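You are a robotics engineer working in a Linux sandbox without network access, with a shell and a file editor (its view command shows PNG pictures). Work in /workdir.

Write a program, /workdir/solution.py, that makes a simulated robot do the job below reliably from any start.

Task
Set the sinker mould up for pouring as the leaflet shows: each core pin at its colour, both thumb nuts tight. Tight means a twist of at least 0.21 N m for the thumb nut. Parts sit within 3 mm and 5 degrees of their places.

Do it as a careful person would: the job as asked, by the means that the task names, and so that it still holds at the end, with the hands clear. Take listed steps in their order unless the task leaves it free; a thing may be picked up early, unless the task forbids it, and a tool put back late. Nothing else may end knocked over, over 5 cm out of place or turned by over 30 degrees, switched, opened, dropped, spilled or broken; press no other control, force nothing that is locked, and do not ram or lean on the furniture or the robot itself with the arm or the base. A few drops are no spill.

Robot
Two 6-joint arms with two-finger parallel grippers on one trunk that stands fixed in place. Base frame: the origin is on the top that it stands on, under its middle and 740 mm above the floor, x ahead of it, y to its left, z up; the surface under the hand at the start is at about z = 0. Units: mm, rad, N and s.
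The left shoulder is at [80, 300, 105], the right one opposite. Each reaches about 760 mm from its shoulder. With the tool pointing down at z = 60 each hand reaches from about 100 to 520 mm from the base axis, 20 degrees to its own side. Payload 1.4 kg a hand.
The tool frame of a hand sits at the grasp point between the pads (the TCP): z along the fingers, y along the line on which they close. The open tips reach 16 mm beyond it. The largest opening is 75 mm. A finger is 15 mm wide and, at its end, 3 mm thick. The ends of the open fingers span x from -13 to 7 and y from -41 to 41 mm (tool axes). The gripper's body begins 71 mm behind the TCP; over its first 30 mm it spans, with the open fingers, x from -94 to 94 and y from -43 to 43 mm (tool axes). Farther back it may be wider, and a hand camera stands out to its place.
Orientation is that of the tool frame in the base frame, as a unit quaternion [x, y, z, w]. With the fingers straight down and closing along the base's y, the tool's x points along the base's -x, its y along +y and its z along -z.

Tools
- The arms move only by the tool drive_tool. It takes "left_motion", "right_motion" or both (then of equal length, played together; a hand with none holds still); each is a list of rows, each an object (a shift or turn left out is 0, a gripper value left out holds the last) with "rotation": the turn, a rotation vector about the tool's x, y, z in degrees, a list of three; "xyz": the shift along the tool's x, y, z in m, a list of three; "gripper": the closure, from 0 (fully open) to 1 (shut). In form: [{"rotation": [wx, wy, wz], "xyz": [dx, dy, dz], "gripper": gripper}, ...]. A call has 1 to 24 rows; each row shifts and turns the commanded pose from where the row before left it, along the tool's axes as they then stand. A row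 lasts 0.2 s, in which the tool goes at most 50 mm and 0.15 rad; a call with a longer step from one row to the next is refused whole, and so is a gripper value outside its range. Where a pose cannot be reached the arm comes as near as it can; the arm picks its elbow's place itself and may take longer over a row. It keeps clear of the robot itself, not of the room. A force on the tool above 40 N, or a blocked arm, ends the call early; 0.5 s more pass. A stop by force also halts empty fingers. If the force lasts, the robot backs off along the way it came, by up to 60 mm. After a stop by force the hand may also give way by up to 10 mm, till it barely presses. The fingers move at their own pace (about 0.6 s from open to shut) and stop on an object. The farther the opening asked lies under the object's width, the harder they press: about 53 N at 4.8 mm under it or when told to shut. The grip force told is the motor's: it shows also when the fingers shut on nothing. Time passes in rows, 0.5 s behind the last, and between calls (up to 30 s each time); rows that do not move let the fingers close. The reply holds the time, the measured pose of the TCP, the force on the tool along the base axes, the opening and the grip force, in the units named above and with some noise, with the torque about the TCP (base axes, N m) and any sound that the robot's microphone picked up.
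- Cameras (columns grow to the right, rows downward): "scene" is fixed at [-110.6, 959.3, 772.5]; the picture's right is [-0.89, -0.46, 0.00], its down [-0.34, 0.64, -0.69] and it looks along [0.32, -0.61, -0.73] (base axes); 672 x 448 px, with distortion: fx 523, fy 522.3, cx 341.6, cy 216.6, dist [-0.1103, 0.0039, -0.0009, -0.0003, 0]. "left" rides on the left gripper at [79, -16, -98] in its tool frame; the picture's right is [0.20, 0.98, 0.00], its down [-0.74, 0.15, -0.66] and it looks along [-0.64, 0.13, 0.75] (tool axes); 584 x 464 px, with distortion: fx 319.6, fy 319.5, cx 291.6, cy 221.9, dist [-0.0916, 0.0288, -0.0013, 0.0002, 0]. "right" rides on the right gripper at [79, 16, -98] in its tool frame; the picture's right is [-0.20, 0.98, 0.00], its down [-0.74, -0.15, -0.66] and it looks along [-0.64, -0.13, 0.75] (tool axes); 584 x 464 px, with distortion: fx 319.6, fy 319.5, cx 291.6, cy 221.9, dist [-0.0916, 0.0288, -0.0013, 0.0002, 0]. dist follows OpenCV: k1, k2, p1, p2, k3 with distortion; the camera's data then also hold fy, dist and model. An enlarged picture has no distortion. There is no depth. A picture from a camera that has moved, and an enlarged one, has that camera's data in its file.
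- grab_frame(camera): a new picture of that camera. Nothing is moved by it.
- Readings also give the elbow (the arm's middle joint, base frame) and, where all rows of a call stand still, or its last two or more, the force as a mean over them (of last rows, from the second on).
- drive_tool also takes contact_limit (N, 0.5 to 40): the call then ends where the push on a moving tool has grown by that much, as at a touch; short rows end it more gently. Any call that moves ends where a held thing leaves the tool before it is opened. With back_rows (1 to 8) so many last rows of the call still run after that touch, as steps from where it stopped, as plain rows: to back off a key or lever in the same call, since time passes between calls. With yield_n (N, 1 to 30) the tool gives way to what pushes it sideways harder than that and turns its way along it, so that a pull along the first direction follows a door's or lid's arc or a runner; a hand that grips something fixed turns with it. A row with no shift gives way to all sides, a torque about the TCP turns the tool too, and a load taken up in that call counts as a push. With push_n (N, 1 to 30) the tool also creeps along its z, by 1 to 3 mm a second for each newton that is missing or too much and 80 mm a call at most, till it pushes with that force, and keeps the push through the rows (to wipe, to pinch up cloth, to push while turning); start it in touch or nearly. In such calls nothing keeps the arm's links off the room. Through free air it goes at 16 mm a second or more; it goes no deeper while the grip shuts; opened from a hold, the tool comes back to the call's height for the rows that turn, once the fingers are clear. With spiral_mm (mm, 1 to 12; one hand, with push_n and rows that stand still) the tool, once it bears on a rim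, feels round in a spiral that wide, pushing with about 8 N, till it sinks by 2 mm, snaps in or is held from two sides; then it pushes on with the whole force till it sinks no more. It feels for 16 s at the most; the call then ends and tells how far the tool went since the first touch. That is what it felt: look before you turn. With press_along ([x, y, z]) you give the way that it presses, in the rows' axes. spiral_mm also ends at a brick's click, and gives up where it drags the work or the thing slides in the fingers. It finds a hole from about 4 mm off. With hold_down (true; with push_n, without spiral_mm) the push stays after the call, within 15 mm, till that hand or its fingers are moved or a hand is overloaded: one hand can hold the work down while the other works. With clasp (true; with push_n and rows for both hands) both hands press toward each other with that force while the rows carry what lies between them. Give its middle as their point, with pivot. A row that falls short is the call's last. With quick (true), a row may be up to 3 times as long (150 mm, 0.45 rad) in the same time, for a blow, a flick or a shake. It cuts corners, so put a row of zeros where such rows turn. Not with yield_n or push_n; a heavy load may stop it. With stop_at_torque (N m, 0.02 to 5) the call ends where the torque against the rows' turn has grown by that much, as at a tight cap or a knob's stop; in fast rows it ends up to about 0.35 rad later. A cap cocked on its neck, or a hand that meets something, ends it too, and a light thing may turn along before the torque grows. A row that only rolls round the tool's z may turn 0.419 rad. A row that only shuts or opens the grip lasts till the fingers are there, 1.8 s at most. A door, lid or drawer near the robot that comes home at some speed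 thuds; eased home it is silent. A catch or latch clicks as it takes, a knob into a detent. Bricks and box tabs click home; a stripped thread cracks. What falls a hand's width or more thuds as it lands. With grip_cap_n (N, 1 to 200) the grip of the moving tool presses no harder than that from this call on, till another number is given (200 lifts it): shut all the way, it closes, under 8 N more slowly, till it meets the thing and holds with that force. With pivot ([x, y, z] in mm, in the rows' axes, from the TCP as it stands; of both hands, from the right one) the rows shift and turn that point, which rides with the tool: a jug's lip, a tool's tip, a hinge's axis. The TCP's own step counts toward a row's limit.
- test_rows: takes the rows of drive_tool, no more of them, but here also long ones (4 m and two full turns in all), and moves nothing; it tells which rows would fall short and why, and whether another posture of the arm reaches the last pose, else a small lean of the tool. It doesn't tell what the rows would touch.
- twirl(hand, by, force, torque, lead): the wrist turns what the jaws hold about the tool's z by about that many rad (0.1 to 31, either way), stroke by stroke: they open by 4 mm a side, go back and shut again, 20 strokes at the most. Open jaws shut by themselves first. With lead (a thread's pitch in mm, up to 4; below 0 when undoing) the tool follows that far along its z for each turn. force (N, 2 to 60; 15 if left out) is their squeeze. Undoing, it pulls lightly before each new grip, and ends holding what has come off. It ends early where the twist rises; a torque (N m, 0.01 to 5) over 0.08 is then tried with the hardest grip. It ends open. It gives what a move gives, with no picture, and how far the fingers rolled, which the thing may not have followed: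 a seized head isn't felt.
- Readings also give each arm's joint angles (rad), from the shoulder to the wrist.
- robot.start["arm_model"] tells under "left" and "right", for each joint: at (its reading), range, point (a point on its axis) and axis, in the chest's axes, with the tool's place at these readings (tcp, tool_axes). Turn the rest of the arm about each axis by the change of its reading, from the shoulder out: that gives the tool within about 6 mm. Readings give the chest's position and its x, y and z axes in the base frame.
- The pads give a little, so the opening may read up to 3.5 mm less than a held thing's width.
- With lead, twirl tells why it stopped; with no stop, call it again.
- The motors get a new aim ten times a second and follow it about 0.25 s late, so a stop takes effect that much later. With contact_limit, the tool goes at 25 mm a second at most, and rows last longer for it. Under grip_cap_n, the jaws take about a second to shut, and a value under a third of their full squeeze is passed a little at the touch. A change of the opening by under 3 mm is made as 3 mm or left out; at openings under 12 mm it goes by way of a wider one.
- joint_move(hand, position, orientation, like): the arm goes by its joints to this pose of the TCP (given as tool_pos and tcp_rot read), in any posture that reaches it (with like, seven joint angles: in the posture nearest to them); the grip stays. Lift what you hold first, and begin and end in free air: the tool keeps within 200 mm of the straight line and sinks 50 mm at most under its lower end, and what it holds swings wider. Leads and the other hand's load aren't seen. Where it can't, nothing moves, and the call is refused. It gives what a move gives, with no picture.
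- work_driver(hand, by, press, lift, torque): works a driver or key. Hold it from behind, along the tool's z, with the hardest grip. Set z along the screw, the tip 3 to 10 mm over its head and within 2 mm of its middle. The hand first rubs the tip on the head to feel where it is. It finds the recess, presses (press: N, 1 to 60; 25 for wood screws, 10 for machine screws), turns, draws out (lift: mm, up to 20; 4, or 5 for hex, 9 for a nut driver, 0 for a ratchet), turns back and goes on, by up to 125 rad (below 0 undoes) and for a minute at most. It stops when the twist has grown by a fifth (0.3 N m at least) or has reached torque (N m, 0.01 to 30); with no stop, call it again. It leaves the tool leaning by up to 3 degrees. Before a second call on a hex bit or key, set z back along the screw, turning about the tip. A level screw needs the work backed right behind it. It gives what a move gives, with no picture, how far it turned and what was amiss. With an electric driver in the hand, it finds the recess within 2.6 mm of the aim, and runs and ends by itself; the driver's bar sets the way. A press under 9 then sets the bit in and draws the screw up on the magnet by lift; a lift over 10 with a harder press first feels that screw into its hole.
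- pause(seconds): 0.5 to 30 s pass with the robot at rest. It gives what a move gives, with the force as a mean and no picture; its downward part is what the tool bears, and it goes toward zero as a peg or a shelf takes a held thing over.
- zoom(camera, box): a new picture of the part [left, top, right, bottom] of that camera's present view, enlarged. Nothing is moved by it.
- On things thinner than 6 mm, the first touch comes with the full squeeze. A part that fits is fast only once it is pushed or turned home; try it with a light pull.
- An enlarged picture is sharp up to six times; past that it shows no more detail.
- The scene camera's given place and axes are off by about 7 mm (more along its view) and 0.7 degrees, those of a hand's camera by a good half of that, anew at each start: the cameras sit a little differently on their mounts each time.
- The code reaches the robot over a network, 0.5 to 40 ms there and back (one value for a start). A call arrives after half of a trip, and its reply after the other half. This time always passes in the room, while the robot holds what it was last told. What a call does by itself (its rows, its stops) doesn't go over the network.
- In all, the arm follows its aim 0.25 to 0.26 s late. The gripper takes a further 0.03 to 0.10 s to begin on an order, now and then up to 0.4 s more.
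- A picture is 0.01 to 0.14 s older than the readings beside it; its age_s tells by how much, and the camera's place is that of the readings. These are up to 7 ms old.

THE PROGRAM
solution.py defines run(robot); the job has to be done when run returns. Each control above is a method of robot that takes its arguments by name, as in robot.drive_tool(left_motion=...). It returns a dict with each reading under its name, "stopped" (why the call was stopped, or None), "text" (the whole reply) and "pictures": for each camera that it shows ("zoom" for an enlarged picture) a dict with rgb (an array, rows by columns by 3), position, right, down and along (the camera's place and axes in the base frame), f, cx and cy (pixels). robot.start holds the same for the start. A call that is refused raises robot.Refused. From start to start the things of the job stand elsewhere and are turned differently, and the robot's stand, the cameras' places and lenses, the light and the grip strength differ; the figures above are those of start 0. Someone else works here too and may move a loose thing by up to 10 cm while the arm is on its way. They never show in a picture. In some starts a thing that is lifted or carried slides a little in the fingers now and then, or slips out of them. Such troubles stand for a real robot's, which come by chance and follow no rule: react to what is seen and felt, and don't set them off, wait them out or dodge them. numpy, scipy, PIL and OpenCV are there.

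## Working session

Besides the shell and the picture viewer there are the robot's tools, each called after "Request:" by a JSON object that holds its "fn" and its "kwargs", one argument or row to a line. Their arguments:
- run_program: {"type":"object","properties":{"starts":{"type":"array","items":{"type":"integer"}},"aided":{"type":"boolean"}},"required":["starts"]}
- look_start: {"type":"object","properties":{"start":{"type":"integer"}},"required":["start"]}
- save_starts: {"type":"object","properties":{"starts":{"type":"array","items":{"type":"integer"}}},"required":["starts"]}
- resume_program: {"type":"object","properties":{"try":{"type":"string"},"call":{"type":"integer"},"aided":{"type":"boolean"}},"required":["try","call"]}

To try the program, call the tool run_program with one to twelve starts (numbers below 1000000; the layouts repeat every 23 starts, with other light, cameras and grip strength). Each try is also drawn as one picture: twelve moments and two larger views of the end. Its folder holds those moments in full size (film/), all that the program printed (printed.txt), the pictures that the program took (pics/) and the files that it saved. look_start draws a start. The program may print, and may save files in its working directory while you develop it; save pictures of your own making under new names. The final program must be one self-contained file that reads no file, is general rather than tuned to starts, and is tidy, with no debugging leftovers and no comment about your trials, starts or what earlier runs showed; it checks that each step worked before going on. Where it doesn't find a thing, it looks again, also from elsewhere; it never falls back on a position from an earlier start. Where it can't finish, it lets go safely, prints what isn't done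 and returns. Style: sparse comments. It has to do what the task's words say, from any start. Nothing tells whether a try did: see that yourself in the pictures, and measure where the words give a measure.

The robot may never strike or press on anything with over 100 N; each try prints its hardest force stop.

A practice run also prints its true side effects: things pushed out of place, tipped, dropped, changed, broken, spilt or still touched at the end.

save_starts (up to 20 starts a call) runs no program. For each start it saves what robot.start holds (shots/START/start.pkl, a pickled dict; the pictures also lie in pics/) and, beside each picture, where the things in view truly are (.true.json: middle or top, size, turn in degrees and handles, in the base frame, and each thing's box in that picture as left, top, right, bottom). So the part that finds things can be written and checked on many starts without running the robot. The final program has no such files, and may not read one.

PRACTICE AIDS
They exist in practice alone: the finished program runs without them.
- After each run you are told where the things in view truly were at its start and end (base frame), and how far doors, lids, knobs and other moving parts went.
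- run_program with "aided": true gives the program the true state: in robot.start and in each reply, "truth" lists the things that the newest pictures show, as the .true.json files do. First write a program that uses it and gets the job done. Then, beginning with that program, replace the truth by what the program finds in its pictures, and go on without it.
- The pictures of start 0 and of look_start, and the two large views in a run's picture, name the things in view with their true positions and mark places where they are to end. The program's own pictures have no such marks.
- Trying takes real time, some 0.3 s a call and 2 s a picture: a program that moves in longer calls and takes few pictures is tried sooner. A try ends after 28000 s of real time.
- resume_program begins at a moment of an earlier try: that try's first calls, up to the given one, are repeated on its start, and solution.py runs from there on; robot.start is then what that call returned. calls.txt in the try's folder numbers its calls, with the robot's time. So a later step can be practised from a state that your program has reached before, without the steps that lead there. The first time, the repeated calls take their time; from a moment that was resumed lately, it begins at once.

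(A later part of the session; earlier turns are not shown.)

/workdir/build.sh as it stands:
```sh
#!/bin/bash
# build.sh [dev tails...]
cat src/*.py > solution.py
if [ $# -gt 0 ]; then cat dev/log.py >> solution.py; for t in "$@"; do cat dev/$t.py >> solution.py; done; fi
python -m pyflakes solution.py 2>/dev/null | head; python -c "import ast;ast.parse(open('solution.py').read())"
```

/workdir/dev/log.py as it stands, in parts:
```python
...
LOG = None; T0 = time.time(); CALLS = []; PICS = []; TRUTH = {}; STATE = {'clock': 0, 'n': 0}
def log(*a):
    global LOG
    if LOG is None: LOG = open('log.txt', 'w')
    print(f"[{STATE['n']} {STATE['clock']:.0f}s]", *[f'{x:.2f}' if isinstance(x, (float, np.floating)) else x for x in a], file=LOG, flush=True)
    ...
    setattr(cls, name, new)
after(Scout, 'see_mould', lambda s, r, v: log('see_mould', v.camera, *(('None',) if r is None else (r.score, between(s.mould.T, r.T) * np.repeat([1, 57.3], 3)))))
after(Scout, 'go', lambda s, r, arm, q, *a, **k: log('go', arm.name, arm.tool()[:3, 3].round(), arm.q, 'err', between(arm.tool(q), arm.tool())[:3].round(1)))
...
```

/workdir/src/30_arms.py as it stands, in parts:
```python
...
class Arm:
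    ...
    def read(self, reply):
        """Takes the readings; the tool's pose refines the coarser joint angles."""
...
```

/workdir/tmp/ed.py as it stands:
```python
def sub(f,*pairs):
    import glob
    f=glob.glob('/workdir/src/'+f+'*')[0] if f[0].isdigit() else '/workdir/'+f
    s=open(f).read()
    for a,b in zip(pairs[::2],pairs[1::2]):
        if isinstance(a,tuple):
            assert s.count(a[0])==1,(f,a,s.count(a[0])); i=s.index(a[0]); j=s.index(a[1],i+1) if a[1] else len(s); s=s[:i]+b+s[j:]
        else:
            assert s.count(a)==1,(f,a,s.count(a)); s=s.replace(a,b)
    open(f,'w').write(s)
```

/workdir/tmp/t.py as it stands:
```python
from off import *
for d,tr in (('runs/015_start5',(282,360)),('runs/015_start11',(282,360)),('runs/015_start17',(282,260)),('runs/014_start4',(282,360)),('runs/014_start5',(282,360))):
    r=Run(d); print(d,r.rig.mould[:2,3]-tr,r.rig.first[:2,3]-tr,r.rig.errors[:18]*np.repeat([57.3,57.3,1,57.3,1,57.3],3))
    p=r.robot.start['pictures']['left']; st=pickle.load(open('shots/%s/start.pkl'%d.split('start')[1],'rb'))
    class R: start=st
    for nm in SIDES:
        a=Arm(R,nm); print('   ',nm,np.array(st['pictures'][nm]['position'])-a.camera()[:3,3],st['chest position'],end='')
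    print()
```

```bash
cd /workdir; tail -8 runs/016_start5/log.txt | cut -c1-170; grep "have" runs/016_start5/log.txt | cut -c1-80; wc tmp/fake.py; cat tmp/fake.py | head -60; python -c "import pyflakes" ; which pylint flake8 ruff
```

```text
  File "solution.py", line 1854, in mould_here
    seen = self.see_mould(view, 0.3)
  File "solution.py", line 2109, in new
    fn(self, r, *a, **k); return r
    ~~^^^^^^^^^^^^^^^^^^
TypeError: <lambda>() takes 3 positional arguments but 4 were given

[104 123s] real 155.72 cpu 45.17
[89 92s] have stand[0. 0. 0.] z[0. 0. 1.] s0.00
[89 92s] have foot[ 38.4 300.1  -1. ] z[-0.01 -0.    1.  ] s0.00
[89 92s] have foot[  60. -300.    0.] z[0. 0. 1.] s0.00
[89 92s] have mould[280.8 359.1   0. ] z[0. 0. 1.] s0.00
[89 92s] have top[395.5 364.8   8. ] z[0. 0. 1.] s0.85
[89 92s] have peg board[302.4  58.5   0. ] z[ 0. -0.  1.] s0.89
[89 92s] have pin board[318.1 559.3   0. ] z[0. 0. 1.] s0.80
[89 92s] have dowel[380.9 673.3  14. ] z[-0. -0.  1.] s0.86
[89 92s] have nut[405.2 217.6   7.5] z[-0.    0.01  1.  ] s0.78
[89 92s] have spacer[399.5 167.2   5. ] z[0.   0.01 1.  ] s0.84
[89 92s] have nut[253.7 192.1   7.5] z[-0.01 -0.01  1.  ] s0.79
[89 92s] have spacer[312.8 128.5   5. ] z[-0.  0.  1.] s0.87
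[89 92s] have red[146.9 444.2   7. ] z[ 0.86 -0.51  0.02] s0.77
[89 92s] have dowel[161.6 497.3  14. ] z[ 0.01 -0.    1.  ] s0.73
[89 92s] have blue[ 81.9 565.3   6.6] z[ 0.96 -0.27  0.  ] s0.61
[89 92s] have yellow[253.2 569.4  14.5] z[ 0.03  1.   -0.  ] s0.83
  7  27 459 tmp/fake.py
import pickle,sys,time
exec(open('solution.py').read())
class R:
    start=pickle.load(open('shots/3/start.pkl','rb')); Refused=KeyError
t=time.time(); job=Scout(R()); print(time.time()-t,[len(v) for v in job.lookouts.values()])
a=job.arms[0]; print(a.tool(FOLDED)); r=job.room(a); print(r.at(a.q,75),r.at(FOLDED,75)); t=time.time(); print(route(r,FOLDED,75,32),time.time()-t)
t=time.time(); [r.at(a.q,75) for _ in range(100)]; print((time.time()-t)*10,'ms')Traceback (most recent call last):
  File "<string>", line 1, in <module>
    import pyflakes
ModuleNotFoundError: No module named 'pyflakes'
which: no pylint in (/usr/local/sbin:/usr/local/bin:/usr/sbin:/usr/bin:/sbin:/bin)
which: no flake8 in (/usr/local/sbin:/usr/local/bin:/usr/sbin:/usr/bin:/sbin:/bin)
which: no ruff in (/usr/local/sbin:/usr/local/bin:/usr/sbin:/usr/bin:/sbin:/bin)
```

```bash
cd /workdir; sed -i "s/'see_mould', lambda s, r, v:/'see_mould', lambda s, r, v, *a:/" dev/log.py; cat > dev/mock.py <<'E'
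# kinematic stand-in for the robot, with vision replaced by the truth: python dev/mock.py START [slip-n]
import sys, os, glob, json, pickle
os.makedirs('/workdir/tmp/mock', exist_ok=True)
for f in sorted(glob.glob('/workdir/src/*.py')) + ['/workdir/dev/log.py']: exec(compile(open(f).read(), f, 'exec'))
S = int(sys.argv[1]); LOG = open(f'/workdir/tmp/mock/{S}.txt', 'w')
print(open('/workdir/tmp/lay.py').read()) if S < 0 else 0
E
cat tmp/lay.py; ./build.sh none
```

```text
import json,glob
for s in range(0,26):
    th={}
    for c in ['scene','left','right']:
        for t in json.load(open(f'shots/{s}/pics/000_{c}.true.json'))['things']:
            th[(t['name'],tuple(t['centre']))]=t
    cam=json.load(open(f'shots/{s}/pics/000_scene.json'))
    print('==',s,cam['position'],cam['f'])
    print('; '.join(f"{t['name'].replace('steel ','').replace(' core pin','').replace('sinker mould ','')} {[int(v) for v in t['centre']]} {int(t['yaw'])}"+(f" T{t['tilt']}" if t['tilt'] else '') for k,t in sorted(th.items()) if any(w in t['name'] for w in ['steel','core','mould','thumb','board'])))
```

Request:
{"fn": "run_program", "kwargs": {
  "starts": [5,17]
}}

```text
start 5: the program ran to its end; ended at 1364 s after 730 calls; force stops 0; side effects: none; picture: runs/017_start5/film.png
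truly, at the start (base frame, mm): steel dowel middle [163.0, 499.0, 14.0], turned -103.0 degrees; steel dowel middle [385.0, 678.0, 14.0], turned -175.0 degrees; red core pin middle [174.0, 430.0, 8.0], turned -121.0 degrees; yellow core pin middle [258.0, 600.0, 14.0], turned -2.0 degrees; blue core pin middle [113.0, 559.0, 6.0], turned -106.0 degrees; mould top middle [396.0, 366.0, 8.0], turned 79.0 degrees; steel spacer middle [400.0, 168.0, 5.0], turned 43.0 degrees; steel spacer middle [313.0, 130.0, 5.0], turned 51.0 degrees; thumb nut middle [255.0, 194.0, 8.0], turned -115.0 degrees; thumb nut middle [406.0, 219.0, 8.0], turned -114.0 degrees; red sight bead middle [417.0, -180.0, 10.0], turned -90.0 degrees; large brass ring middle [352.0, -175.0, 5.0], turned -90.0 degrees; sinker mould leaflet middle [564.0, 395.0, 133.0], turned -90.0 degrees; black band middle [277.0, -185.0, 5.0], turned -90.0 degrees; orange crown middle [377.0, -95.0, 15.0], turned -90.0 degrees; lime antenna middle [382.0, 60.0, 38.0], turned -90.0 degrees
truly, at the end (base frame, mm): steel dowel middle [295.0, 306.0, 27.0], turned -117.0 degrees; steel dowel middle [295.0, 414.0, 27.0], turned -150.0 degrees; red core pin middle [267.0, 393.0, 26.0], turned -90.0 degrees; yellow core pin middle [265.0, 360.0, 26.0], turned -90.0 degrees; blue core pin middle [267.0, 327.0, 26.0], turned -90.0 degrees; mould top middle [282.0, 360.0, 34.0], turned -90.0 degrees; steel spacer middle [276.0, 433.0, 47.0], turned 104.0 degrees; steel spacer middle [276.0, 289.0, 47.0], turned 80.0 degrees; thumb nut middle [276.0, 432.0, 59.0], turned 25.0 degrees; thumb nut middle [276.0, 288.0, 59.0], turned 44.0 degrees; black band middle [277.0, -185.0, 5.0], turned -90.0 degrees; large brass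 ring middle [352.0, -175.0, 5.0], turned -90.0 degrees; red sight bead middle [417.0, -180.0, 10.0], turned -90.0 degrees; pin board middle [324.0, 558.0, 10.0], turned -91.0 degrees; orange crown middle [377.0, -95.0, 15.0], turned -90.0 degrees; white collar middle [367.0, -25.0, 5.0], turned -90.0 degrees
The mould is set up.

start 17: the program ran to its end; ended at 1747 s after 835 calls; force stops 3, the hardest at 40 N; side effects: none; picture: runs/017_start17/film.png
truly, at the start (base frame, mm): steel dowel middle [343.0, 396.0, 22.0], turned 16.0 degrees; steel dowel middle [345.0, 164.0, 14.0], turned -91.0 degrees; red core pin middle [195.0, 354.0, 9.0], turned 170.0 degrees; blue core pin middle [260.0, 447.0, 15.0], turned -90.0 degrees; mould top middle [419.0, 192.0, 8.0], turned 100.0 degrees; steel spacer middle [269.0, 41.0, 5.0], turned -130.0 degrees; steel spacer middle [386.0, 346.0, 5.0], turned 132.0 degrees; thumb nut middle [164.0, 149.0, 8.0], turned -177.0 degrees; thumb nut middle [196.0, 87.0, 8.0], turned 21.0 degrees; red sight bead middle [417.0, -280.0, 10.0], turned -90.0 degrees; large brass ring middle [352.0, -275.0, 5.0], turned -90.0 degrees; orange crown middle [377.0, -195.0, 15.0], turned -90.0 degrees; sinker mould leaflet middle [581.0, 260.0, 133.0], turned -90.0 degrees; pin board middle [307.0, 447.0, 10.0], turned -90.0 degrees; white collar middle [367.0, -125.0, 5.0], turned -90.0 degrees; pike float leaflet middle [581.0, -165.0, 133.0], turned -90.0 degrees
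truly, at the end (base frame, mm): steel dowel middle [295.0, 206.0, 27.0], turned 29.0 degrees; steel dowel middle [295.0, 314.0, 27.0], turned -129.0 degrees; red core pin middle [266.0, 293.0, 26.0], turned -90.0 degrees; yellow core pin middle [265.0, 260.0, 26.0], turned -90.0 degrees; blue core pin middle [266.0, 227.0, 26.0], turned -90.0 degrees; mould top middle [282.0, 260.0, 34.0], turned -90.0 degrees; steel spacer middle [277.0, 188.0, 47.0], turned -126.0 degrees; steel spacer middle [276.0, 332.0, 47.0], turned 124.0 degrees; thumb nut middle [276.0, 332.0, 60.0], turned 81.0 degrees; thumb nut middle [348.0, 338.0, 8.0], turned 28.0 degrees; pin board middle [307.0, 447.0, 10.0], turned -90.0 degrees; orange crown middle [377.0, -195.0, 15.0], turned -90.0 degrees; red sight bead middle [417.0, -280.0, 10.0], turned -90.0 degrees; white collar middle [367.0, -125.0, 5.0], turned -90.0 degrees; float stem middle [222.0, -40.0, 86.0], turned -90.0 degrees; balsa belly middle [302.0, -40.0, 34.0], turned -90.0 degrees
Not done: thumb nuts (the nut does not go in).
```

```bash
cd /workdir; grep -E "MISHAP|STOPPED|SOUND|placed|thread|stroke|wring|=====" runs/017_start5/log.txt | cut -c1-150
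```

```text
[130 116s] ===== dowel
[155 178s] placed dowel 0.89 [-0.17 -0.21  0.08  0.17 -0.02  0.  ]
[164 198s] placed dowel 0.94 [-0.24  0.18  0.2  -0.04 -0.08  0.  ]
[164 198s] ===== dowel
[194 262s] placed dowel 0.93 [ 0.14  0.03  0.75 -0.03  0.08  0.  ]
[203 282s] placed dowel 0.95 [-0.11  0.    0.48 -0.   -0.02 -0.  ]
[206 285s] ===== red
[231 328s] placed red 0.77 [-0.32  0.46 -0.05  0.92 -0.   -0.3 ]
[231 328s] ===== yellow
[237 332s] MISHAP there is no way to take the yellow
[241 339s] ===== yellow
[268 386s] placed yellow 0.81 [ 0.09 -1.29  0.31  0.56 -0.   -0.19]
[268 386s] ===== blue
[294 427s] placed blue 0.80 [ 0.26  0.13 -0.1   0.57  0.    0.11]
[294 427s] ===== top
[319 484s] placed top 0.80 [ 0.2   0.   -0.08 -0.27  0.12 -0.  ]
[319 484s] ===== spacer
[344 536s] placed spacer 0.79 [-0.74  0.1   1.05 -0.12  0.16  0.  ]
[344 536s] ===== spacer
[371 588s] placed spacer 0.75 [-0.47 -0.07  1.23  0.   -0.26 -0.  ]
[371 588s] ===== nut
[398 656s] thread [-0.63 -1.06  6.52] twist 0.07
[407 679s] stroke 0 34 twist -0.04 0.06 w 30.00 [ 0.16  0.81 -2.53] [1.5, 0.6, 0.1]
[411 681s] placed nut 0.79 [-0.29  0.54  6.82 -0.19  0.08  0.  ]
[416 701s] stroke 1 34 twist -0.04 0.03 w 29.60 [-0.31  2.23 -2.14] [1.7, -0.5, 0.8]
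[420 703s] placed nut 0.73 [-0.18  0.59  5.92 -0.07  0.15 -0.  ]
[425 722s] stroke 2 34 twist 0.03 0.03 w 30.00 [-0.18  1.83 -2.15] [0.3, 0.8, -0.1]
[429 724s] placed nut 0.82 [-0.2   0.55  5.11 -0.31  0.02  0.  ]
[434 744s] stroke 3 34 twist -0.02 0.08 w 29.20 [ 0.14  1.52 -2.29] [1.3, 0.4, -0.1]
[438 746s] placed nut 0.76 [-0.28  0.55  4.46 -0.16  0.22  0.  ]
[444 766s] stroke 4 34 twist -0.01 0.08 w 30.30 [-0.15  1.93 -2.04] [1.0, 0.7, 1.1]
[448 769s] placed nut 0.82 [-0.23  0.55  3.58 -0.13  0.07  0.  ]
[453 788s] stroke 5 34 twist 0.00 0.01 w 29.20 [-0.02  1.93 -1.66] [0.5, 0.6, -0.7]
[457 790s] placed nut 0.80 [-0.35  0.52  2.99 -0.12  0.11  0.  ]
[462 810s] stroke 6 34 twist -0.04 0.05 w 30.00 [-0.17  1.41 -2.15] [1.7, 0.8, 0.5]
[466 812s] placed nut 0.82 [-0.09  0.53  1.85 -0.07  0.08  0.  ]
[471 832s] stroke 7 34 twist -0.04 0.04 w 29.20 [-0.29  1.3  -1.9 ] [0.6, 1.1, 0.2]
[475 834s] placed nut 0.77 [-0.14  0.58  0.97 -0.08  0.23  0.  ]
[481 854s] stroke 8 34 twist 0.04 0.06 w 29.60 [-0.4  -5.12 -2.13] [1.1, -1.2, 2.2]
[485 856s] placed nut 0.75 [-0.01  0.51  0.43 -0.33 -0.07  0.  ]
[490 875s] stroke 9 34 twist 0.01 0.07 w 29.60 [-0.27 -5.35 -2.91] [0.6, -1.2, 0.7]
[494 877s] placed nut 0.75 [-0.11  0.51  0.54 -0.15  0.06  0.  ]
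[499 897s] stroke 10 34 twist -0.03 0.14 w 30.00 [-0.11 -4.44 -2.97] [1.4, -0.8, 0.9]
[503 899s] placed nut 0.75 [-0.05  0.56  0.49 -0.19  0.11  0.  ]
[508 918s] stroke 11 34 twist -0.03 0.05 w 30.00 [ 0.17 -3.03 -3.42] [0.9, 1.4, 1.0]
[512 921s] placed nut 0.76 [-0.11  0.56  0.64 -0.12  0.08  0.  ]
[518 941s] stroke 12 34 twist -0.03 0.18 w 30.00 [ 0.06 -4.28 -2.56] [1.1, -1.4, 1.8]
[522 943s] placed nut 0.76 [-0.11  0.5   0.63 -0.06  0.08  0.  ]
[527 956s] wring 0.01 -157.02 [1.1, 0.2, 0.3] [ 0.07  0.04 -0.14  0.11  0.05 -0.06]
[528 957s] wring 0.17 -157.29 [-0.4, 1.3, 0.8] [ 0.16  0.04 -0.15  0.17  0.06 -1.31]
[529 958s] wring 0.12 -158.96 [0.9, 0.4, 1.3] [ 0.14  0.11 -0.22  0.13  0.09 -1.28]
[530 959s] wring 0.22 -160.08 [-0.4, 0.0, 0.0] [ 0.16  0.1  -0.2   0.08  0.09 -1.75]
[531 960s] wring 0.27 -160.84 [-0.5, -0.3, 0.4] [ 0.17  0.08 -0.19  0.05  0.04 -2.26]
[532 961s] wring 0.23 -161.86 [0.3, -0.9, 1.9] [ 0.28  0.11 -0.23  0.11  0.27 -2.1 ]
[533 962s] wring 0.32 -162.78 [0.1, -0.5, 0.4] [ 0.29  0.08 -0.21  0.07  0.24 -2.4 ]
[534 964s] wring 0.29 -163.25 [0.5, -0.9, 1.8] [ 0.3   0.08 -0.21  0.07  0.28 -2.55]
[535 965s] wring 0.30 -163.97 [0.0, -0.1, 1.0] [ 0.3   0.09 -0.21  0.08  0.27 -2.68]
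[536 966s] wring 0.30 -164.74 [0.7, -0.5, 0.5] [ 0.32  0.1  -0.21  0.05  0.32 -2.66]
[537 967s] wring 0.36 -165.50 [0.3, 0.2, 0.7] [ 0.29  0.1  -0.23  0.06  0.3  -2.71]
[538 968s] wring 0.37 -165.82 [-0.3, -0.9, 1.1] [ 0.3   0.11 -0.22  0.05  0.3  -2.76]
[539 969s] wring 0.33 -165.95 [-0.5, -0.5, 1.3] [ 0.32  0.08 -0.21  0.02  0.29 -2.94]
[540 970s] wring 0.36 -166.41 [-0.5, -0.7, 0.4] [ 0.33  0.1  -0.22  0.02  0.34 -3.05]
[541 972s] wring 0.38 -166.81 [0.0, -1.0, 0.3] [ 0.33  0.08 -0.2  -0.02  0.36 -3.03]
[542 973s] wring 0.37 -166.98 [-1.1, -0.7, 1.2] [ 0.35  0.11 -0.23  0.01  0.39 -3.1 ]
[543 974s] wring 0.36 -167.34 [-0.7, -0.8, -0.5] [ 0.32  0.12 -0.25  0.    0.37 -3.09]
[544 975s] wring 0.36 -167.67 [-0.1, -1.3, 1.1] [ 0.33  0.12 -0.24  0.01  0.37 -3.14]
[545 976s] wring 0.52 -167.90 [-1.0, -1.2, -0.3] [ 0.36  0.1  -0.2  -0.11  0.41 -3.26]
[546 977s] wring 0.28 -168.02 [0.3, -1.0, 0.4] [ 0.27  0.08 -0.2  -0.09  0.41 -2.59]
[547 978s] wring 0.36 -168.21 [-1.1, -1.9, -0.6] [ 0.4   0.12 -0.19 -0.13  0.39 -3.17]
[548 979s] wring 0.37 -168.81 [-1.2, -2.2, 0.8] [ 0.35  0.08 -0.18 -0.13  0.41 -3.01]
[549 981s] wring 0.33 -168.95 [-0.8, -2.4, 0.6] [ 0.39  0.08 -0.16 -0.16  0.46 -3.15]
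[550 982s] wring 0.38 -169.41 [-0.6, -1.5, -0.4] [ 0.39  0.09 -0.18 -0.16  0.46 -3.27]
[551 983s] wring 0.39 -169.86 [-0.1, -1.3, 1.2] [ 0.38  0.1  -0.18 -0.16  0.46 -3.09]
[552 984s] wring 0.35 -169.97 [-1.7, -3.0, -0.3] [ 0.41  0.09 -0.18 -0.18  0.51 -3.14]
[553 985s] wring 0.37 -170.40 [1.3, -1.2, -0.2] [ 0.36  0.12 -0.21 -0.13  0.44 -3.22]
[559 991s] placed nut 0.74 [-0.05  0.27  0.52 -0.11 -0.19  0.  ]
[559 991s] ===== nut
[586 1054s] thread [ 0.22 -0.06  6.24] twist 0.06
[594 1077s] stroke 0 35 twist -0.07 0.06 w 30.00 [ 0.24  1.08 -1.11] [-0.2, -0.5, 1.0]
[598 1079s] placed nut 0.76 [-0.05  0.75  5.75 -0.22  0.04 -0.  ]
[604 1099s] stroke 1 35 twist -0.04 0.00 w 30.30 [-0.25  0.45 -1.55] [0.8, -0.6, 0.2]
[608 1101s] placed nut 0.76 [-0.11  0.72  5.03 -0.26  0.01 -0.  ]
[613 1121s] stroke 2 35 twist 0.01 0.00 w 30.00 [ 0.45  1.05 -2.07] [0.7, 1.3, 0.4]
[617 1124s] placed nut 0.77 [-0.01  0.67  4.2  -0.22  0.01 -0.  ]
[622 1144s] stroke 3 35 twist 0.03 0.07 w 29.20 [ 0.94  2.42 -0.46] [-0.2, 0.9, 1.6]
[626 1146s] placed nut 0.76 [-0.21  0.77  3.57 -0.24 -0.04  0.  ]
[631 1166s] stroke 4 35 twist 0.00 0.02 w 30.00 [ 1.32  2.2  -1.41] [1.4, 2.0, 0.3]
[635 1168s] placed nut 0.78 [-0.13  0.74  2.54 -0.31  0.07  0.  ]
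[641 1188s] stroke 5 35 twist -0.02 0.03 w 30.00 [ 0.08  0.55 -1.4 ] [2.0, 0.4, 0.3]
[645 1190s] placed nut 0.78 [-0.03  0.65  1.74 -0.38  0.04 -0.  ]
[650 1210s] stroke 6 35 twist 0.03 0.07 w 29.20 [-0.05  0.62 -2.22] [2.3, -0.3, 0.4]
[654 1212s] placed nut 0.79 [ 0.09  0.64  0.84 -0.28  0.04  0.  ]
[659 1231s] stroke 7 35 twist 0.03 0.06 w 29.60 [-0.04  1.2  -2.31] [1.2, 1.5, 0.0]
[663 1233s] placed nut 0.76 [ 0.15  0.65  0.17 -0.21  0.04  0.  ]
[668 1253s] stroke 8 35 twist 0.01 0.07 w 26.60 [-6.71 -9.75 -1.92] [-1.8, -3.5, 2.5]
[672 1255s] placed nut 0.71 [-0.12  0.66 -0.24 -0.19 -0.13 -0.  ]
[678 1275s] stroke 9 35 twist -0.02 0.13 w 30.00 [-1.07 -1.09 -2.68] [0.5, -0.7, 0.9]
[682 1277s] placed nut 0.70 [-0.14  0.67 -0.15 -0.39 -0.09 -0.  ]
[687 1297s] stroke 10 35 twist 0.03 0.09 w 30.00 [-1.72 -2.1  -2.36] [0.5, -1.5, 0.5]
[691 1300s] placed nut 0.71 [-0.16  0.67 -0.16 -0.27 -0.16 -0.  ]
[696 1319s] stroke 11 35 twist 0.02 0.18 w 30.00 [-1.93 -3.4  -2.99] [1.0, -2.2, 1.3]
[700 1321s] placed nut 0.72 [-0.22  0.72 -0.06 -0.33 -0.22 -0.  ]
[705 1334s] wring -0.04 175.56 [0.6, 0.2, 0.7] [-0.15  0.07 -0.15  0.14 -0.16  0.01]
[706 1335s] wring 0.15 175.45 [-1.5, -0.4, 0.3] [ 0.04  0.07 -0.12  0.11 -0.11 -1.31]
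[707 1336s] wring 0.24 174.97 [-1.0, -1.9, 1.1] [ 0.12  0.07 -0.12  0.11 -0.09 -2.36]
[708 1337s] wring 0.28 173.98 [-0.2, -1.0, 1.0] [ 0.1   0.07 -0.13  0.11 -0.05 -2.54]
[709 1338s] wring 0.27 173.36 [-0.5, -2.0, 0.9] [ 0.1   0.07 -0.13  0.12 -0.05 -2.83]
[710 1339s] wring 0.31 172.20 [-0.6, -1.8, 0.1] [ 0.1   0.08 -0.14  0.12  0.07 -2.64]
[711 1340s] wring 0.32 171.66 [-0.1, -1.6, 0.7] [ 0.11  0.08 -0.14  0.12  0.08 -2.8 ]
[712 1342s] wring 0.30 171.11 [-1.1, -0.6, 0.1] [ 0.08  0.06 -0.12  0.05  0.06 -2.92]
[713 1343s] wring 0.37 170.75 [-1.2, -0.7, 1.2] [ 0.17  0.08 -0.14  0.12  0.11 -3.24]
[714 1344s] wring 0.38 170.29 [-0.5, -0.8, 1.2] [ 0.17  0.05 -0.12  0.09  0.17 -3.11]
[715 1345s] wring 0.36 170.12 [-0.2, 0.2, 0.5] [ 0.19  0.06 -0.13  0.09  0.18 -3.18]
[716 1346s] wring 0.39 169.72 [0.8, 0.5, 0.3] [ 0.17  0.07 -0.17  0.11  0.2  -3.17]
[717 1347s] wring 0.37 169.35 [1.4, -1.0, 0.6] [ 0.12  0.07 -0.17  0.11  0.19 -3.06]
[718 1348s] wring 0.32 169.12 [0.8, -1.2, -0.2] [ 0.13  0.06 -0.16  0.12  0.2  -3.13]
[719 1350s] wring 0.41 168.65 [-0.2, -0.9, 1.0] [ 0.13  0.06 -0.16  0.12  0.2  -3.32]
[720 1351s] wring 0.35 168.45 [0.0, -1.1, 1.1] [ 0.14  0.07 -0.17  0.11  0.27 -3.17]
[721 1352s] wring 0.35 168.32 [0.2, -1.4, 1.4] [ 0.17  0.06 -0.16  0.12  0.22 -3.47]
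[722 1353s] wring 0.38 167.74 [0.6, -0.1, 0.4] [ 0.13  0.08 -0.18  0.11  0.26 -3.36]
[728 1359s] placed nut 0.72 [-0.32  0.42  1.    0.03 -0.01  0.  ]
```

```bash
cd /workdir; grep -E "MISHAP|STOPPED|SOUND|thread|=====" runs/017_start17/log.txt | cut -c1-220; sed -n '/===== nut/,$p' runs/017_start17/log.txt | grep -E "examine.*nut|load|plan" | head -20 | cut -c1-170
```

```text
[81 93s] ===== dowel
[117 180s] ===== dowel
[161 277s] ===== red
[188 324s] ===== red
[223 396s] ===== red
[313 552s] ===== top
[345 624s] ===== spacer
[373 681s] ===== spacer
[402 739s] ===== nut
[428 803s] thread [ 0.6  -0.4   6.42] twist 0.04
[520 1024s] STOPPED drive_tool stopped in row 10 (left hand): the held thing left the tool; the commanded pose is now the measured one
[520 1024s] MISHAP stopped in row 10 (left hand): the held thing left the tool; the commanded pose is now the measured one
[526 1032s] ===== nut
[535 1048s] STOPPED drive_tool stopped in row 8 (left hand): the force on the tool passed its limit at 40 N (the readings are from after the stop); the commanded pose is now the measured one
[535 1048s] MISHAP stopped in row 8 (left hand): the force on the tool passed its limit at 40 N (the readings are from after the stop); the commanded pose is now the measured one
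[541 1057s] ===== nut
[551 1074s] STOPPED drive_tool stopped in row 8 (left hand): the force on the tool passed its limit at 40 N (the readings are from after the stop); the commanded pose is now the measured one
[551 1074s] MISHAP stopped in row 8 (left hand): the force on the tool passed its limit at 40 N (the readings are from after the stop); the commanded pose is now the measured one
[557 1083s] ===== nut
[567 1100s] STOPPED drive_tool stopped in row 7 (left hand): the force on the tool passed its limit at 40 N (the readings are from after the stop); the commanded pose is now the measured one
[567 1100s] MISHAP stopped in row 7 (left hand): the force on the tool passed its limit at 40 N (the readings are from after the stop); the commanded pose is now the measured one
[573 1108s] ===== nut
[602 1175s] STOPPED drive_tool stopped in row 2 (left hand): the held thing left the tool; the commanded pose is now the measured one
[602 1175s] MISHAP stopped in row 2 (left hand): the held thing left the tool; the commanded pose is now the measured one
[642 1207s] ===== nut
[693 1366s] MISHAP the nut does not go in
[706 1388s] ===== nut
[756 1542s] MISHAP the nut does not go in
[769 1564s] ===== nut
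[821 1722s] MISHAP the nut does not go in
[402 739s] plan nut[164.2 149.    7.5] z[-0.  0.  1.] s0.74 [-72.   -6.   59.5] left 0.05 slack 0 z [ 0. -0. -1.] q [ 1.01 -0.1   2.35  0.87  1.58 -0.04] stop None
[405 744s] examine left nut[164.2 149.    7.5] z[-0.  0.  1.] s0.74 -> nut[163.9 146.2   7.5] z[-0.    0.01  1.  ] s0.66
[408 752s] examine left nut[163.9 146.2   7.5] z[-0.    0.01  1.  ] s0.74 -> nut[164.4 146.2   7.5] z[0.   0.02 1.  ] s0.68
[412 760s] load 0.74 w 29.10 [ 0.05  0.09 12.34] [-0.004, 0.003, -1.0]
[416 769s] load 0.69 w 29.10 [ 0.04  0.11 12.42] [-0.007, -0.001, -1.0]
[526 1032s] plan nut[276.2 331.6  59.7] z[-0. -0.  1.] s0.74 [-72.   -6.   59.5] left 0.38 slack 0 z [ 0.  0. -1.] q [ 0.03 -0.13  2.16  1.09  1.58 -1.  ] stop None
[528 1035s] examine left nut[276.2 331.6  59.7] z[-0. -0.  1.] s0.74 -> nut[276.1 332.6  59.7] z[-0. -0.  1.] s0.65
[530 1039s] examine left nut[276.1 332.6  59.7] z[-0. -0.  1.] s0.74 -> nut[276.4 332.2  59.8] z[ 0. -0.  1.] s0.70
[534 1046s] load 0.71 w 29.10 [ 0.6   0.05 11.97] [-0.0, -0.003, -1.0]
[541 1057s] plan nut[276.3 332.1  59.9] z[-0. -0.  1.] s0.74 [-72.   -6.   59.5] left 0.20 slack 0 z [ 0.  0. -1.] q [-0.04 -0.06  2.1   1.08  1.58 -0.53] stop None
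[544 1060s] examine left nut[276.3 332.1  59.9] z[-0. -0.  1.] s0.74 -> nut[276.3 332.7  59.6] z[-0. -0.  1.] s0.65
[546 1064s] examine left nut[276.3 332.7  59.6] z[-0. -0.  1.] s0.74 -> nut[276.  332.   59.8] z[-0. -0.  1.] s0.69
[550 1072s] load 0.72 w 29.40 [-0.02  0.11 12.94] [-0.001, -0.005, -1.0]
[557 1083s] plan nut[276.7 332.3  59.7] z[-0.01 -0.01  1.  ] s0.74 [-72.   -6.   59.5] left 0.10 slack 0 z [ 0.01  0.01 -1.  ] q [-0.08 -0.05  2.08  1.08  1.59 -0.28] sto
[560 1086s] examine left nut[276.7 332.3  59.7] z[-0.01 -0.01  1.  ] s0.74 -> nut[276.3 332.7  59.5] z[-0.01 -0.01  1.  ] s0.63
[562 1090s] examine left nut[276.3 332.7  59.5] z[-0.01 -0.01  1.  ] s0.74 -> nut[276.3 332.2  59.7] z[-0. -0.  1.] s0.70
[566 1098s] load 0.74 w 29.40 [-0.41  0.13 12.48] [0.004, -0.005, -1.0]
[573 1108s] plan nut[276.7 332.4  59.6] z[-0.01 -0.01  1.  ] s0.74 [-72.   -6.   59.5] left 0.05 slack 0 z [ 0.01  0.01 -1.  ] q [-0.12 -0.04  2.07  1.08  1.58 -0.09] sto
[576 1111s] examine left nut[276.7 332.4  59.6] z[-0.01 -0.01  1.  ] s0.74 -> nut[276.3 332.9  59.9] z[-0.01 -0.01  1.  ] s0.64
[578 1115s] examine left nut[276.3 332.9  59.9] z[-0.01 -0.01  1.  ] s0.74 -> nut[276.7 332.3  59.2] z[-0.01 -0.    1.  ] s0.71
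```

```bash
cd /workdir && ls && wc -l src/* dev/* && cat build.sh
```

```text
build.sh
dev
old
pics
runs
shots
solution.py
src
start0
tmp
  141 src/00_geom.py
  284 src/10_shapes.py
  296 src/20_vision.py
  264 src/30_arms.py
  153 src/40_world.py
  320 src/50_eyes.py
  149 src/60_plan.py
  202 src/70_work.py
  258 src/80_job.py
   33 dev/first.py
   16 dev/fric.py
   69 dev/log.py
    6 dev/mock.py
    0 dev/none.py
   14 dev/survey.py
 2205 total
#!/bin/bash
# build.sh [dev tails...]
cat src/*.py > solution.py
if [ $# -gt 0 ]; then cat dev/log.py >> solution.py; for t in "$@"; do cat dev/$t.py >> solution.py; done; fi
python -m pyflakes solution.py 2>/dev/null | head; python -c "import ast;ast.parse(open('solution.py').read())"
```

```bash
cd /workdir && cat src/80_job.py
```

```text
# ---------------------------------------------------------------- the job

TAPS = np.array([0.6 * np.sqrt(i) * rz(2.4 * i)[:2, 0] for i in range(18)])
SHAFT = np.array([(0, 0, 22), (0, 0, 70)])
TIGHT = 0.42  # N m as read; the joints' friction takes up to 0.1 of it


def in_groove(T, place):
    """Whether a pin at T, in the mould's frame, lies in its place."""
    off = apply(T, SHAFT) - apply(place, SHAFT)
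    return np.all(abs(off) < (0.75, 1.7, 2))


class Job(Carrier):
    def survey(self):
        for arm in self.arms:
            self.rest(arm)
        self.find_mould()
        self.calibrate(min(self.arms, key=lambda arm: norm(arm.foot[:3, 3] - apply(self.mould.T, (-60, 0, 0)))))
        self.search(self.work_area(), PARTS + BOARDS, 6)
        self.world.surveyed = True

    def read_marks(self):
        """The colours of the marks, in the order of the grooves."""
        spots = [apply(self.mould.T, frame(x - 6, x + 6, -71, -68, 8.4, 2)[:, :3]) for x in GROOVES]
        arm = self.ready[0]
        for _ in range(6):
            view = self.hide_things(self.eyes.close(arm.name, np.vstack(spots), 40), self.world.named(*COLOURS))
            red, blue, _ = np.array([view.shade(points) for points in spots]).T
            order = list(np.argsort(blue))
            order[:2] = sorted(order[:2], key=lambda i: -red[i])
            if (all(view.sees(points).any() for points in spots) and red[order[0]] > red[order[1]] + 0.2
                    and blue[order[2]] > blue[order[1]] + 0.6 and blue[order[1]] < 0.1):
                return [COLOURS[order.index(i)] for i in range(3)]
            self.rest(self.other(arm))
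            self.go_to_best(arm, lambda finder: finder.sees(np.vstack(spots)).all()
                            * unit(finder.eye - spots[1][0]) @ self.mould.T[:3, :3] @ (0, -0.4, 1))
        raise Trouble('the colour marks cannot be read')

    def mould_here(self, arm):
        """The mould's pose by this arm's readings in its present posture."""
        if arm.load:
            arm.load.T = arm.tool() @ arm.hold
        view = self.eyes.wide(arm.name)
        seen = self.see_mould(view, 0.3)
        if seen and seen.score > 0.7 and not arm.load and self.mould_shape is open_mould:
            self.sight(view, seen)
            return arm.camera() @ inv(view.T) @ seen.T
        return seen.T if seen else self.mould.T

    def line_up(self, arm, place, height):
        """Brings the load to that height over its place; gives the tool's pose at the place."""
        self.see_load(arm)
        for turn in range(3):
            tool = self.mould_here(arm) @ place @ inv(arm.hold)
            miss = apply(arm.tool(), toe(arm)) - apply(tool, toe(arm)) - height * UP
            if turn and norm(miss * (1, 1, 0.3)) < 0.6:
                break
            arm.settle(shift(0, 0, height) @ tool, toe(arm), 0.6)
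        return tool

    def pass_catch(self, arm, tool, height):
        """Lowers the load past that height; taps round the place where it catches."""
        for aside in TAPS:
            goal = shift(*aside, height - 4.5) @ tool
            if aside.any():
                arm.glide(shift(0, 0, 7) @ goal, toe(arm), 0.1)
            miss = arm.glide(goal, toe(arm), 0.08)
            if arm.load.name == 'dowel':
                miss = arm.press(goal, toe(arm), 9)
            if miss[2] < 2.2:
                return shift(*aside, 0) @ tool
        raise Trouble(f'the {arm.load.name} does not go in')

    def bed_pin(self, arm, tool, place):
        for _ in range(6):
            arm.glide(tool, toe(arm), 0.05, 0.015, press=1.5)
            self.see_load(arm)
            if in_groove(inv(self.mould_here(arm)) @ arm.load.T, place):
                return
            tool = self.line_up(arm, place, 4)

    def insert(self, arm, slot):
        name, catches = slot.name, slot.kind.catches
        place = inv(self.mould.T) @ self.hover(arm, self.mould.T @ slot.T, catches[0] + 12)
        tool = self.line_up(arm, place, catches[0] + 3)
        if name in COLOURS:
            self.bed_pin(arm, tool, place)
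            return
        for height in catches:
            tool = self.pass_catch(arm, tool, height)
        if name == 'nut':
            self.start_thread(arm, tool @ arm.hold)
        elif name == 'dowel':
            for force in (15, 22):
                arm.press(tool, toe(arm), force)
        elif not any(arm.press(tool, toe(arm), force)[2] < 3 for force in (5, 9)):
            raise Trouble(f'the {name} does not go down')

    def arc(self, arm, T, hold):
        """The longest run of postures that turn a nut at T clockwise."""
        room = self.room(arm, [t for t in self.world.named('nut', 'spacer') if norm(t.at - T[:3, 3]) < 40], 1)
        runs = [[]]
        for spin in np.arange(0, -11, -0.12):
            q = arm.joints(T @ pose(rz(spin)) @ inv(hold))
            if q is not None and abs(q[5]) < 1.9 and room.at(q, 48) > 10:
                runs[-1].append(q)
            else:
                runs.append([])
        arc = max(runs, key=len)
        if len(arc) < 4:
            raise Trouble('there is no room to turn the nut')
        return arc

    def turn_back(self, arm, arc, pace):
        here = np.argmin([abs(q[5] - arm.q[5]) for q in arc])
        arm.follow(arc[here::-1], pace)

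    def start_thread(self, arm, T):
        self.turn_back(arm, self.arc(arm, shift(0, 0, 10) @ T, arm.hold), 0.6)
        arm.grip(0, grip_cap_n=12)
        arm.follow(self.arc(arm, shift(0, 0, 7) @ T, arm.hold), 0.6, press=3)
        log('thread', (arm.tool() @ arm.hold)[:3, 3] - T[:3, 3], 'twist', arm.twist)

    def see_placed(self, arm, thing, slot):
        """Looks at a part that should be at its place; gives its pose in the mould's frame."""
        mould = self.mould_here(arm)
        if slot.name in COLOURS:
            expected, doubt, turns = mould @ slot.T, spread(3, 0.6, 0.02, 0.05), (-0.06, -0.03, 0, 0.03, 0.06)
        else:
            expected, doubt, turns = mould @ shift(0, 0, 2) @ slot.T, spread(0.4, 5, 0.005, 0.005), (0,)
        view = self.eyes.close(arm.name, Thing(slot.name, expected).span, 14)
        seen = locate(view, slot.name, expected, doubt, 7, turns, dowel_head if slot.name == 'dowel' else None)
        T = inv(mould) @ seen.T
        log('placed', slot.name, seen.score, between(slot.T, T) * DEG)
        if seen.score < 0.4 or norm((T[:3, 3] - slot.at)[:2]) > 2.5:
            raise Trouble(f'the {slot.name} is not at its place')
        thing.T = seen.T
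        return T

    def excess(self, arm, thing, slot):
        """How far a part stands over its place."""
        return self.see_placed(arm, thing, slot)[2, 3] - slot.at[2]

    def push_home(self, arm, thing, force):
        """Presses on a dowel's head with the shut fingertips."""
        end = np.array([1., 0, TIP])
        head = shift(*apply(thing.T, (0, 0, 14)))
        _, tool = best_tool(self.room(arm, [thing], 1), 'dowel', head, pose(DOWN, end), 0)
        if tool is None:
            raise Trouble('there is no way to press on the dowel')
        self.go(arm, above(arm, tool, 30), 0, 1)
        arm.settle(shift(0, 0, 4) @ tool, end, 0.7)
        arm.glide(shift(0, 0, -2) @ tool, end, 0.05, 0.01)
        arm.press(shift(0, 0, -2) @ tool, end, force)
        self.rise(arm, 35)
        arm.grip(opening('dowel'))

    def tighten(self, arm, thing, slot):
        """Runs a nut down with a grip that slips once it is seated, then twists it tight."""
        hold, width = holds('nut')[0], opening('nut')
        T = shift(*thing.at[:2], slot.at[2])
        arc = self.arc(arm, T, hold)
        arm.grip(width)
        for stroke in range(16):
            if arm.drift > 300:
                arm.jump(arm.q)
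            self.turn_back(arm, arc, 0.9)
            arm.grip(0, grip_cap_n=10)
            t0 = arm.twist
            arm.follow(arc, 0.8, press=1.5)
            twist = arm.twist
            log('stroke', stroke, len(arc), 'twist', t0, twist, 'w', arm.width, (arm.tool() @ hold)[:3, 3] - T[:3, 3], STATE['last'][arm.name + '_wrist_force'])
            arm.relax()
            arm.grip(width)
            with suppress(Trouble):
                if self.excess(arm, thing, slot) < 1.5 and twist > 0.15:
                    break
        self.turn_back(arm, arc[len(arc) // 2:], 0.9)
        arm.settle(arm.tool(arc[len(arc) // 2]), hold[:3, 3], 1.)
        arm.grip(0, grip_cap_n=10)
        arm.grip(0, grip_cap_n=200)
        arm.relax()
        held = 0
        for _ in range(40):
            log('wring', arm.twist, np.degrees(heading(arm.tool()[:, 0])), STATE['last'][arm.name + '_wrist_force'], np.degrees(arm.aim - arm.q))
            arm.wring(T[:3, 3], np.clip(TIGHT - arm.twist, -0.1, 0.25))
            held += arm.twist > TIGHT - 0.04
            if held > 2:
                break
        arm.relax()
        arm.grip(width)
        self.rise(arm, 45)

    def finish(self, arm, thing, slot):
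        """Sees that a part is in its place, and sends it home where it must."""
        if slot.name in COLOURS:
            done = in_groove(self.see_placed(arm, thing, slot), slot.T)
        else:
            if slot.name == 'nut':
                self.tighten(arm, thing, slot)
            if slot.name == 'dowel' and self.excess(arm, thing, slot) > -1.5:
                self.push_home(arm, thing, 30)
            done = self.excess(arm, thing, slot) < 2.5
        if not done:
            raise Trouble(f'the {slot.name} does not sit right')
        thing.T, thing.placed = self.mould.T @ slot.T, True

    def install(self, slots):
        """Puts a part in one of these places, and tells which."""
        arm, slot = self.fetch(slots)
        thing = arm.load
        self.insert(arm, slot)
        self.let_go(arm)
        if slot.name != 'nut':
            self.rise(arm, 45)
        if slot.name == 'top':
            self.mould_shape, thing.placed = shut_mould, True
        self.finish(arm, thing, slot)
        return slot

    def fill(self, slots):
        for mishaps in range(8, 0, -1):
            try:
                while slots:
                    log('=====', slots[0].name)
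                    slots.remove(self.install(slots))
                return
            except (Trouble, self.robot.Refused) as e:
                log('MISHAP', e)
                self.free_hands()
                if mishaps == 1:
                    raise

    def steps(self):
        """The places of each step's parts, in the mould's frame."""
        yield [Thing('dowel', shift(*hole, 27)) for hole in HOLES]
        yield [Thing(colour, lying((0, 1, 0), (x, -45.5, PARTING))) for colour, x in zip(self.read_marks(), GROOVES)]
        yield [Thing('top', shift(0, 0, 34))]
        yield [Thing('spacer', shift(*stud, 47)) for stud in STUDS]
        yield [Thing('nut', shift(*stud, 59.5)) for stud in STUDS]

    def work(self):
        undone = ['dowels', 'core pins', 'top half', 'spacers', 'thumb nuts']
        try:
            self.survey()
            for slots in self.steps():
                self.fill(slots)
                undone.pop(0)
            print('The mould is set up.')
        except (Trouble, self.robot.Refused) as trouble:
            print(f'Not done: {", ".join(undone)} ({trouble}).')
        for arm in self.arms:
            self.rest(arm)


def run(robot):
    Job(robot).work()
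```

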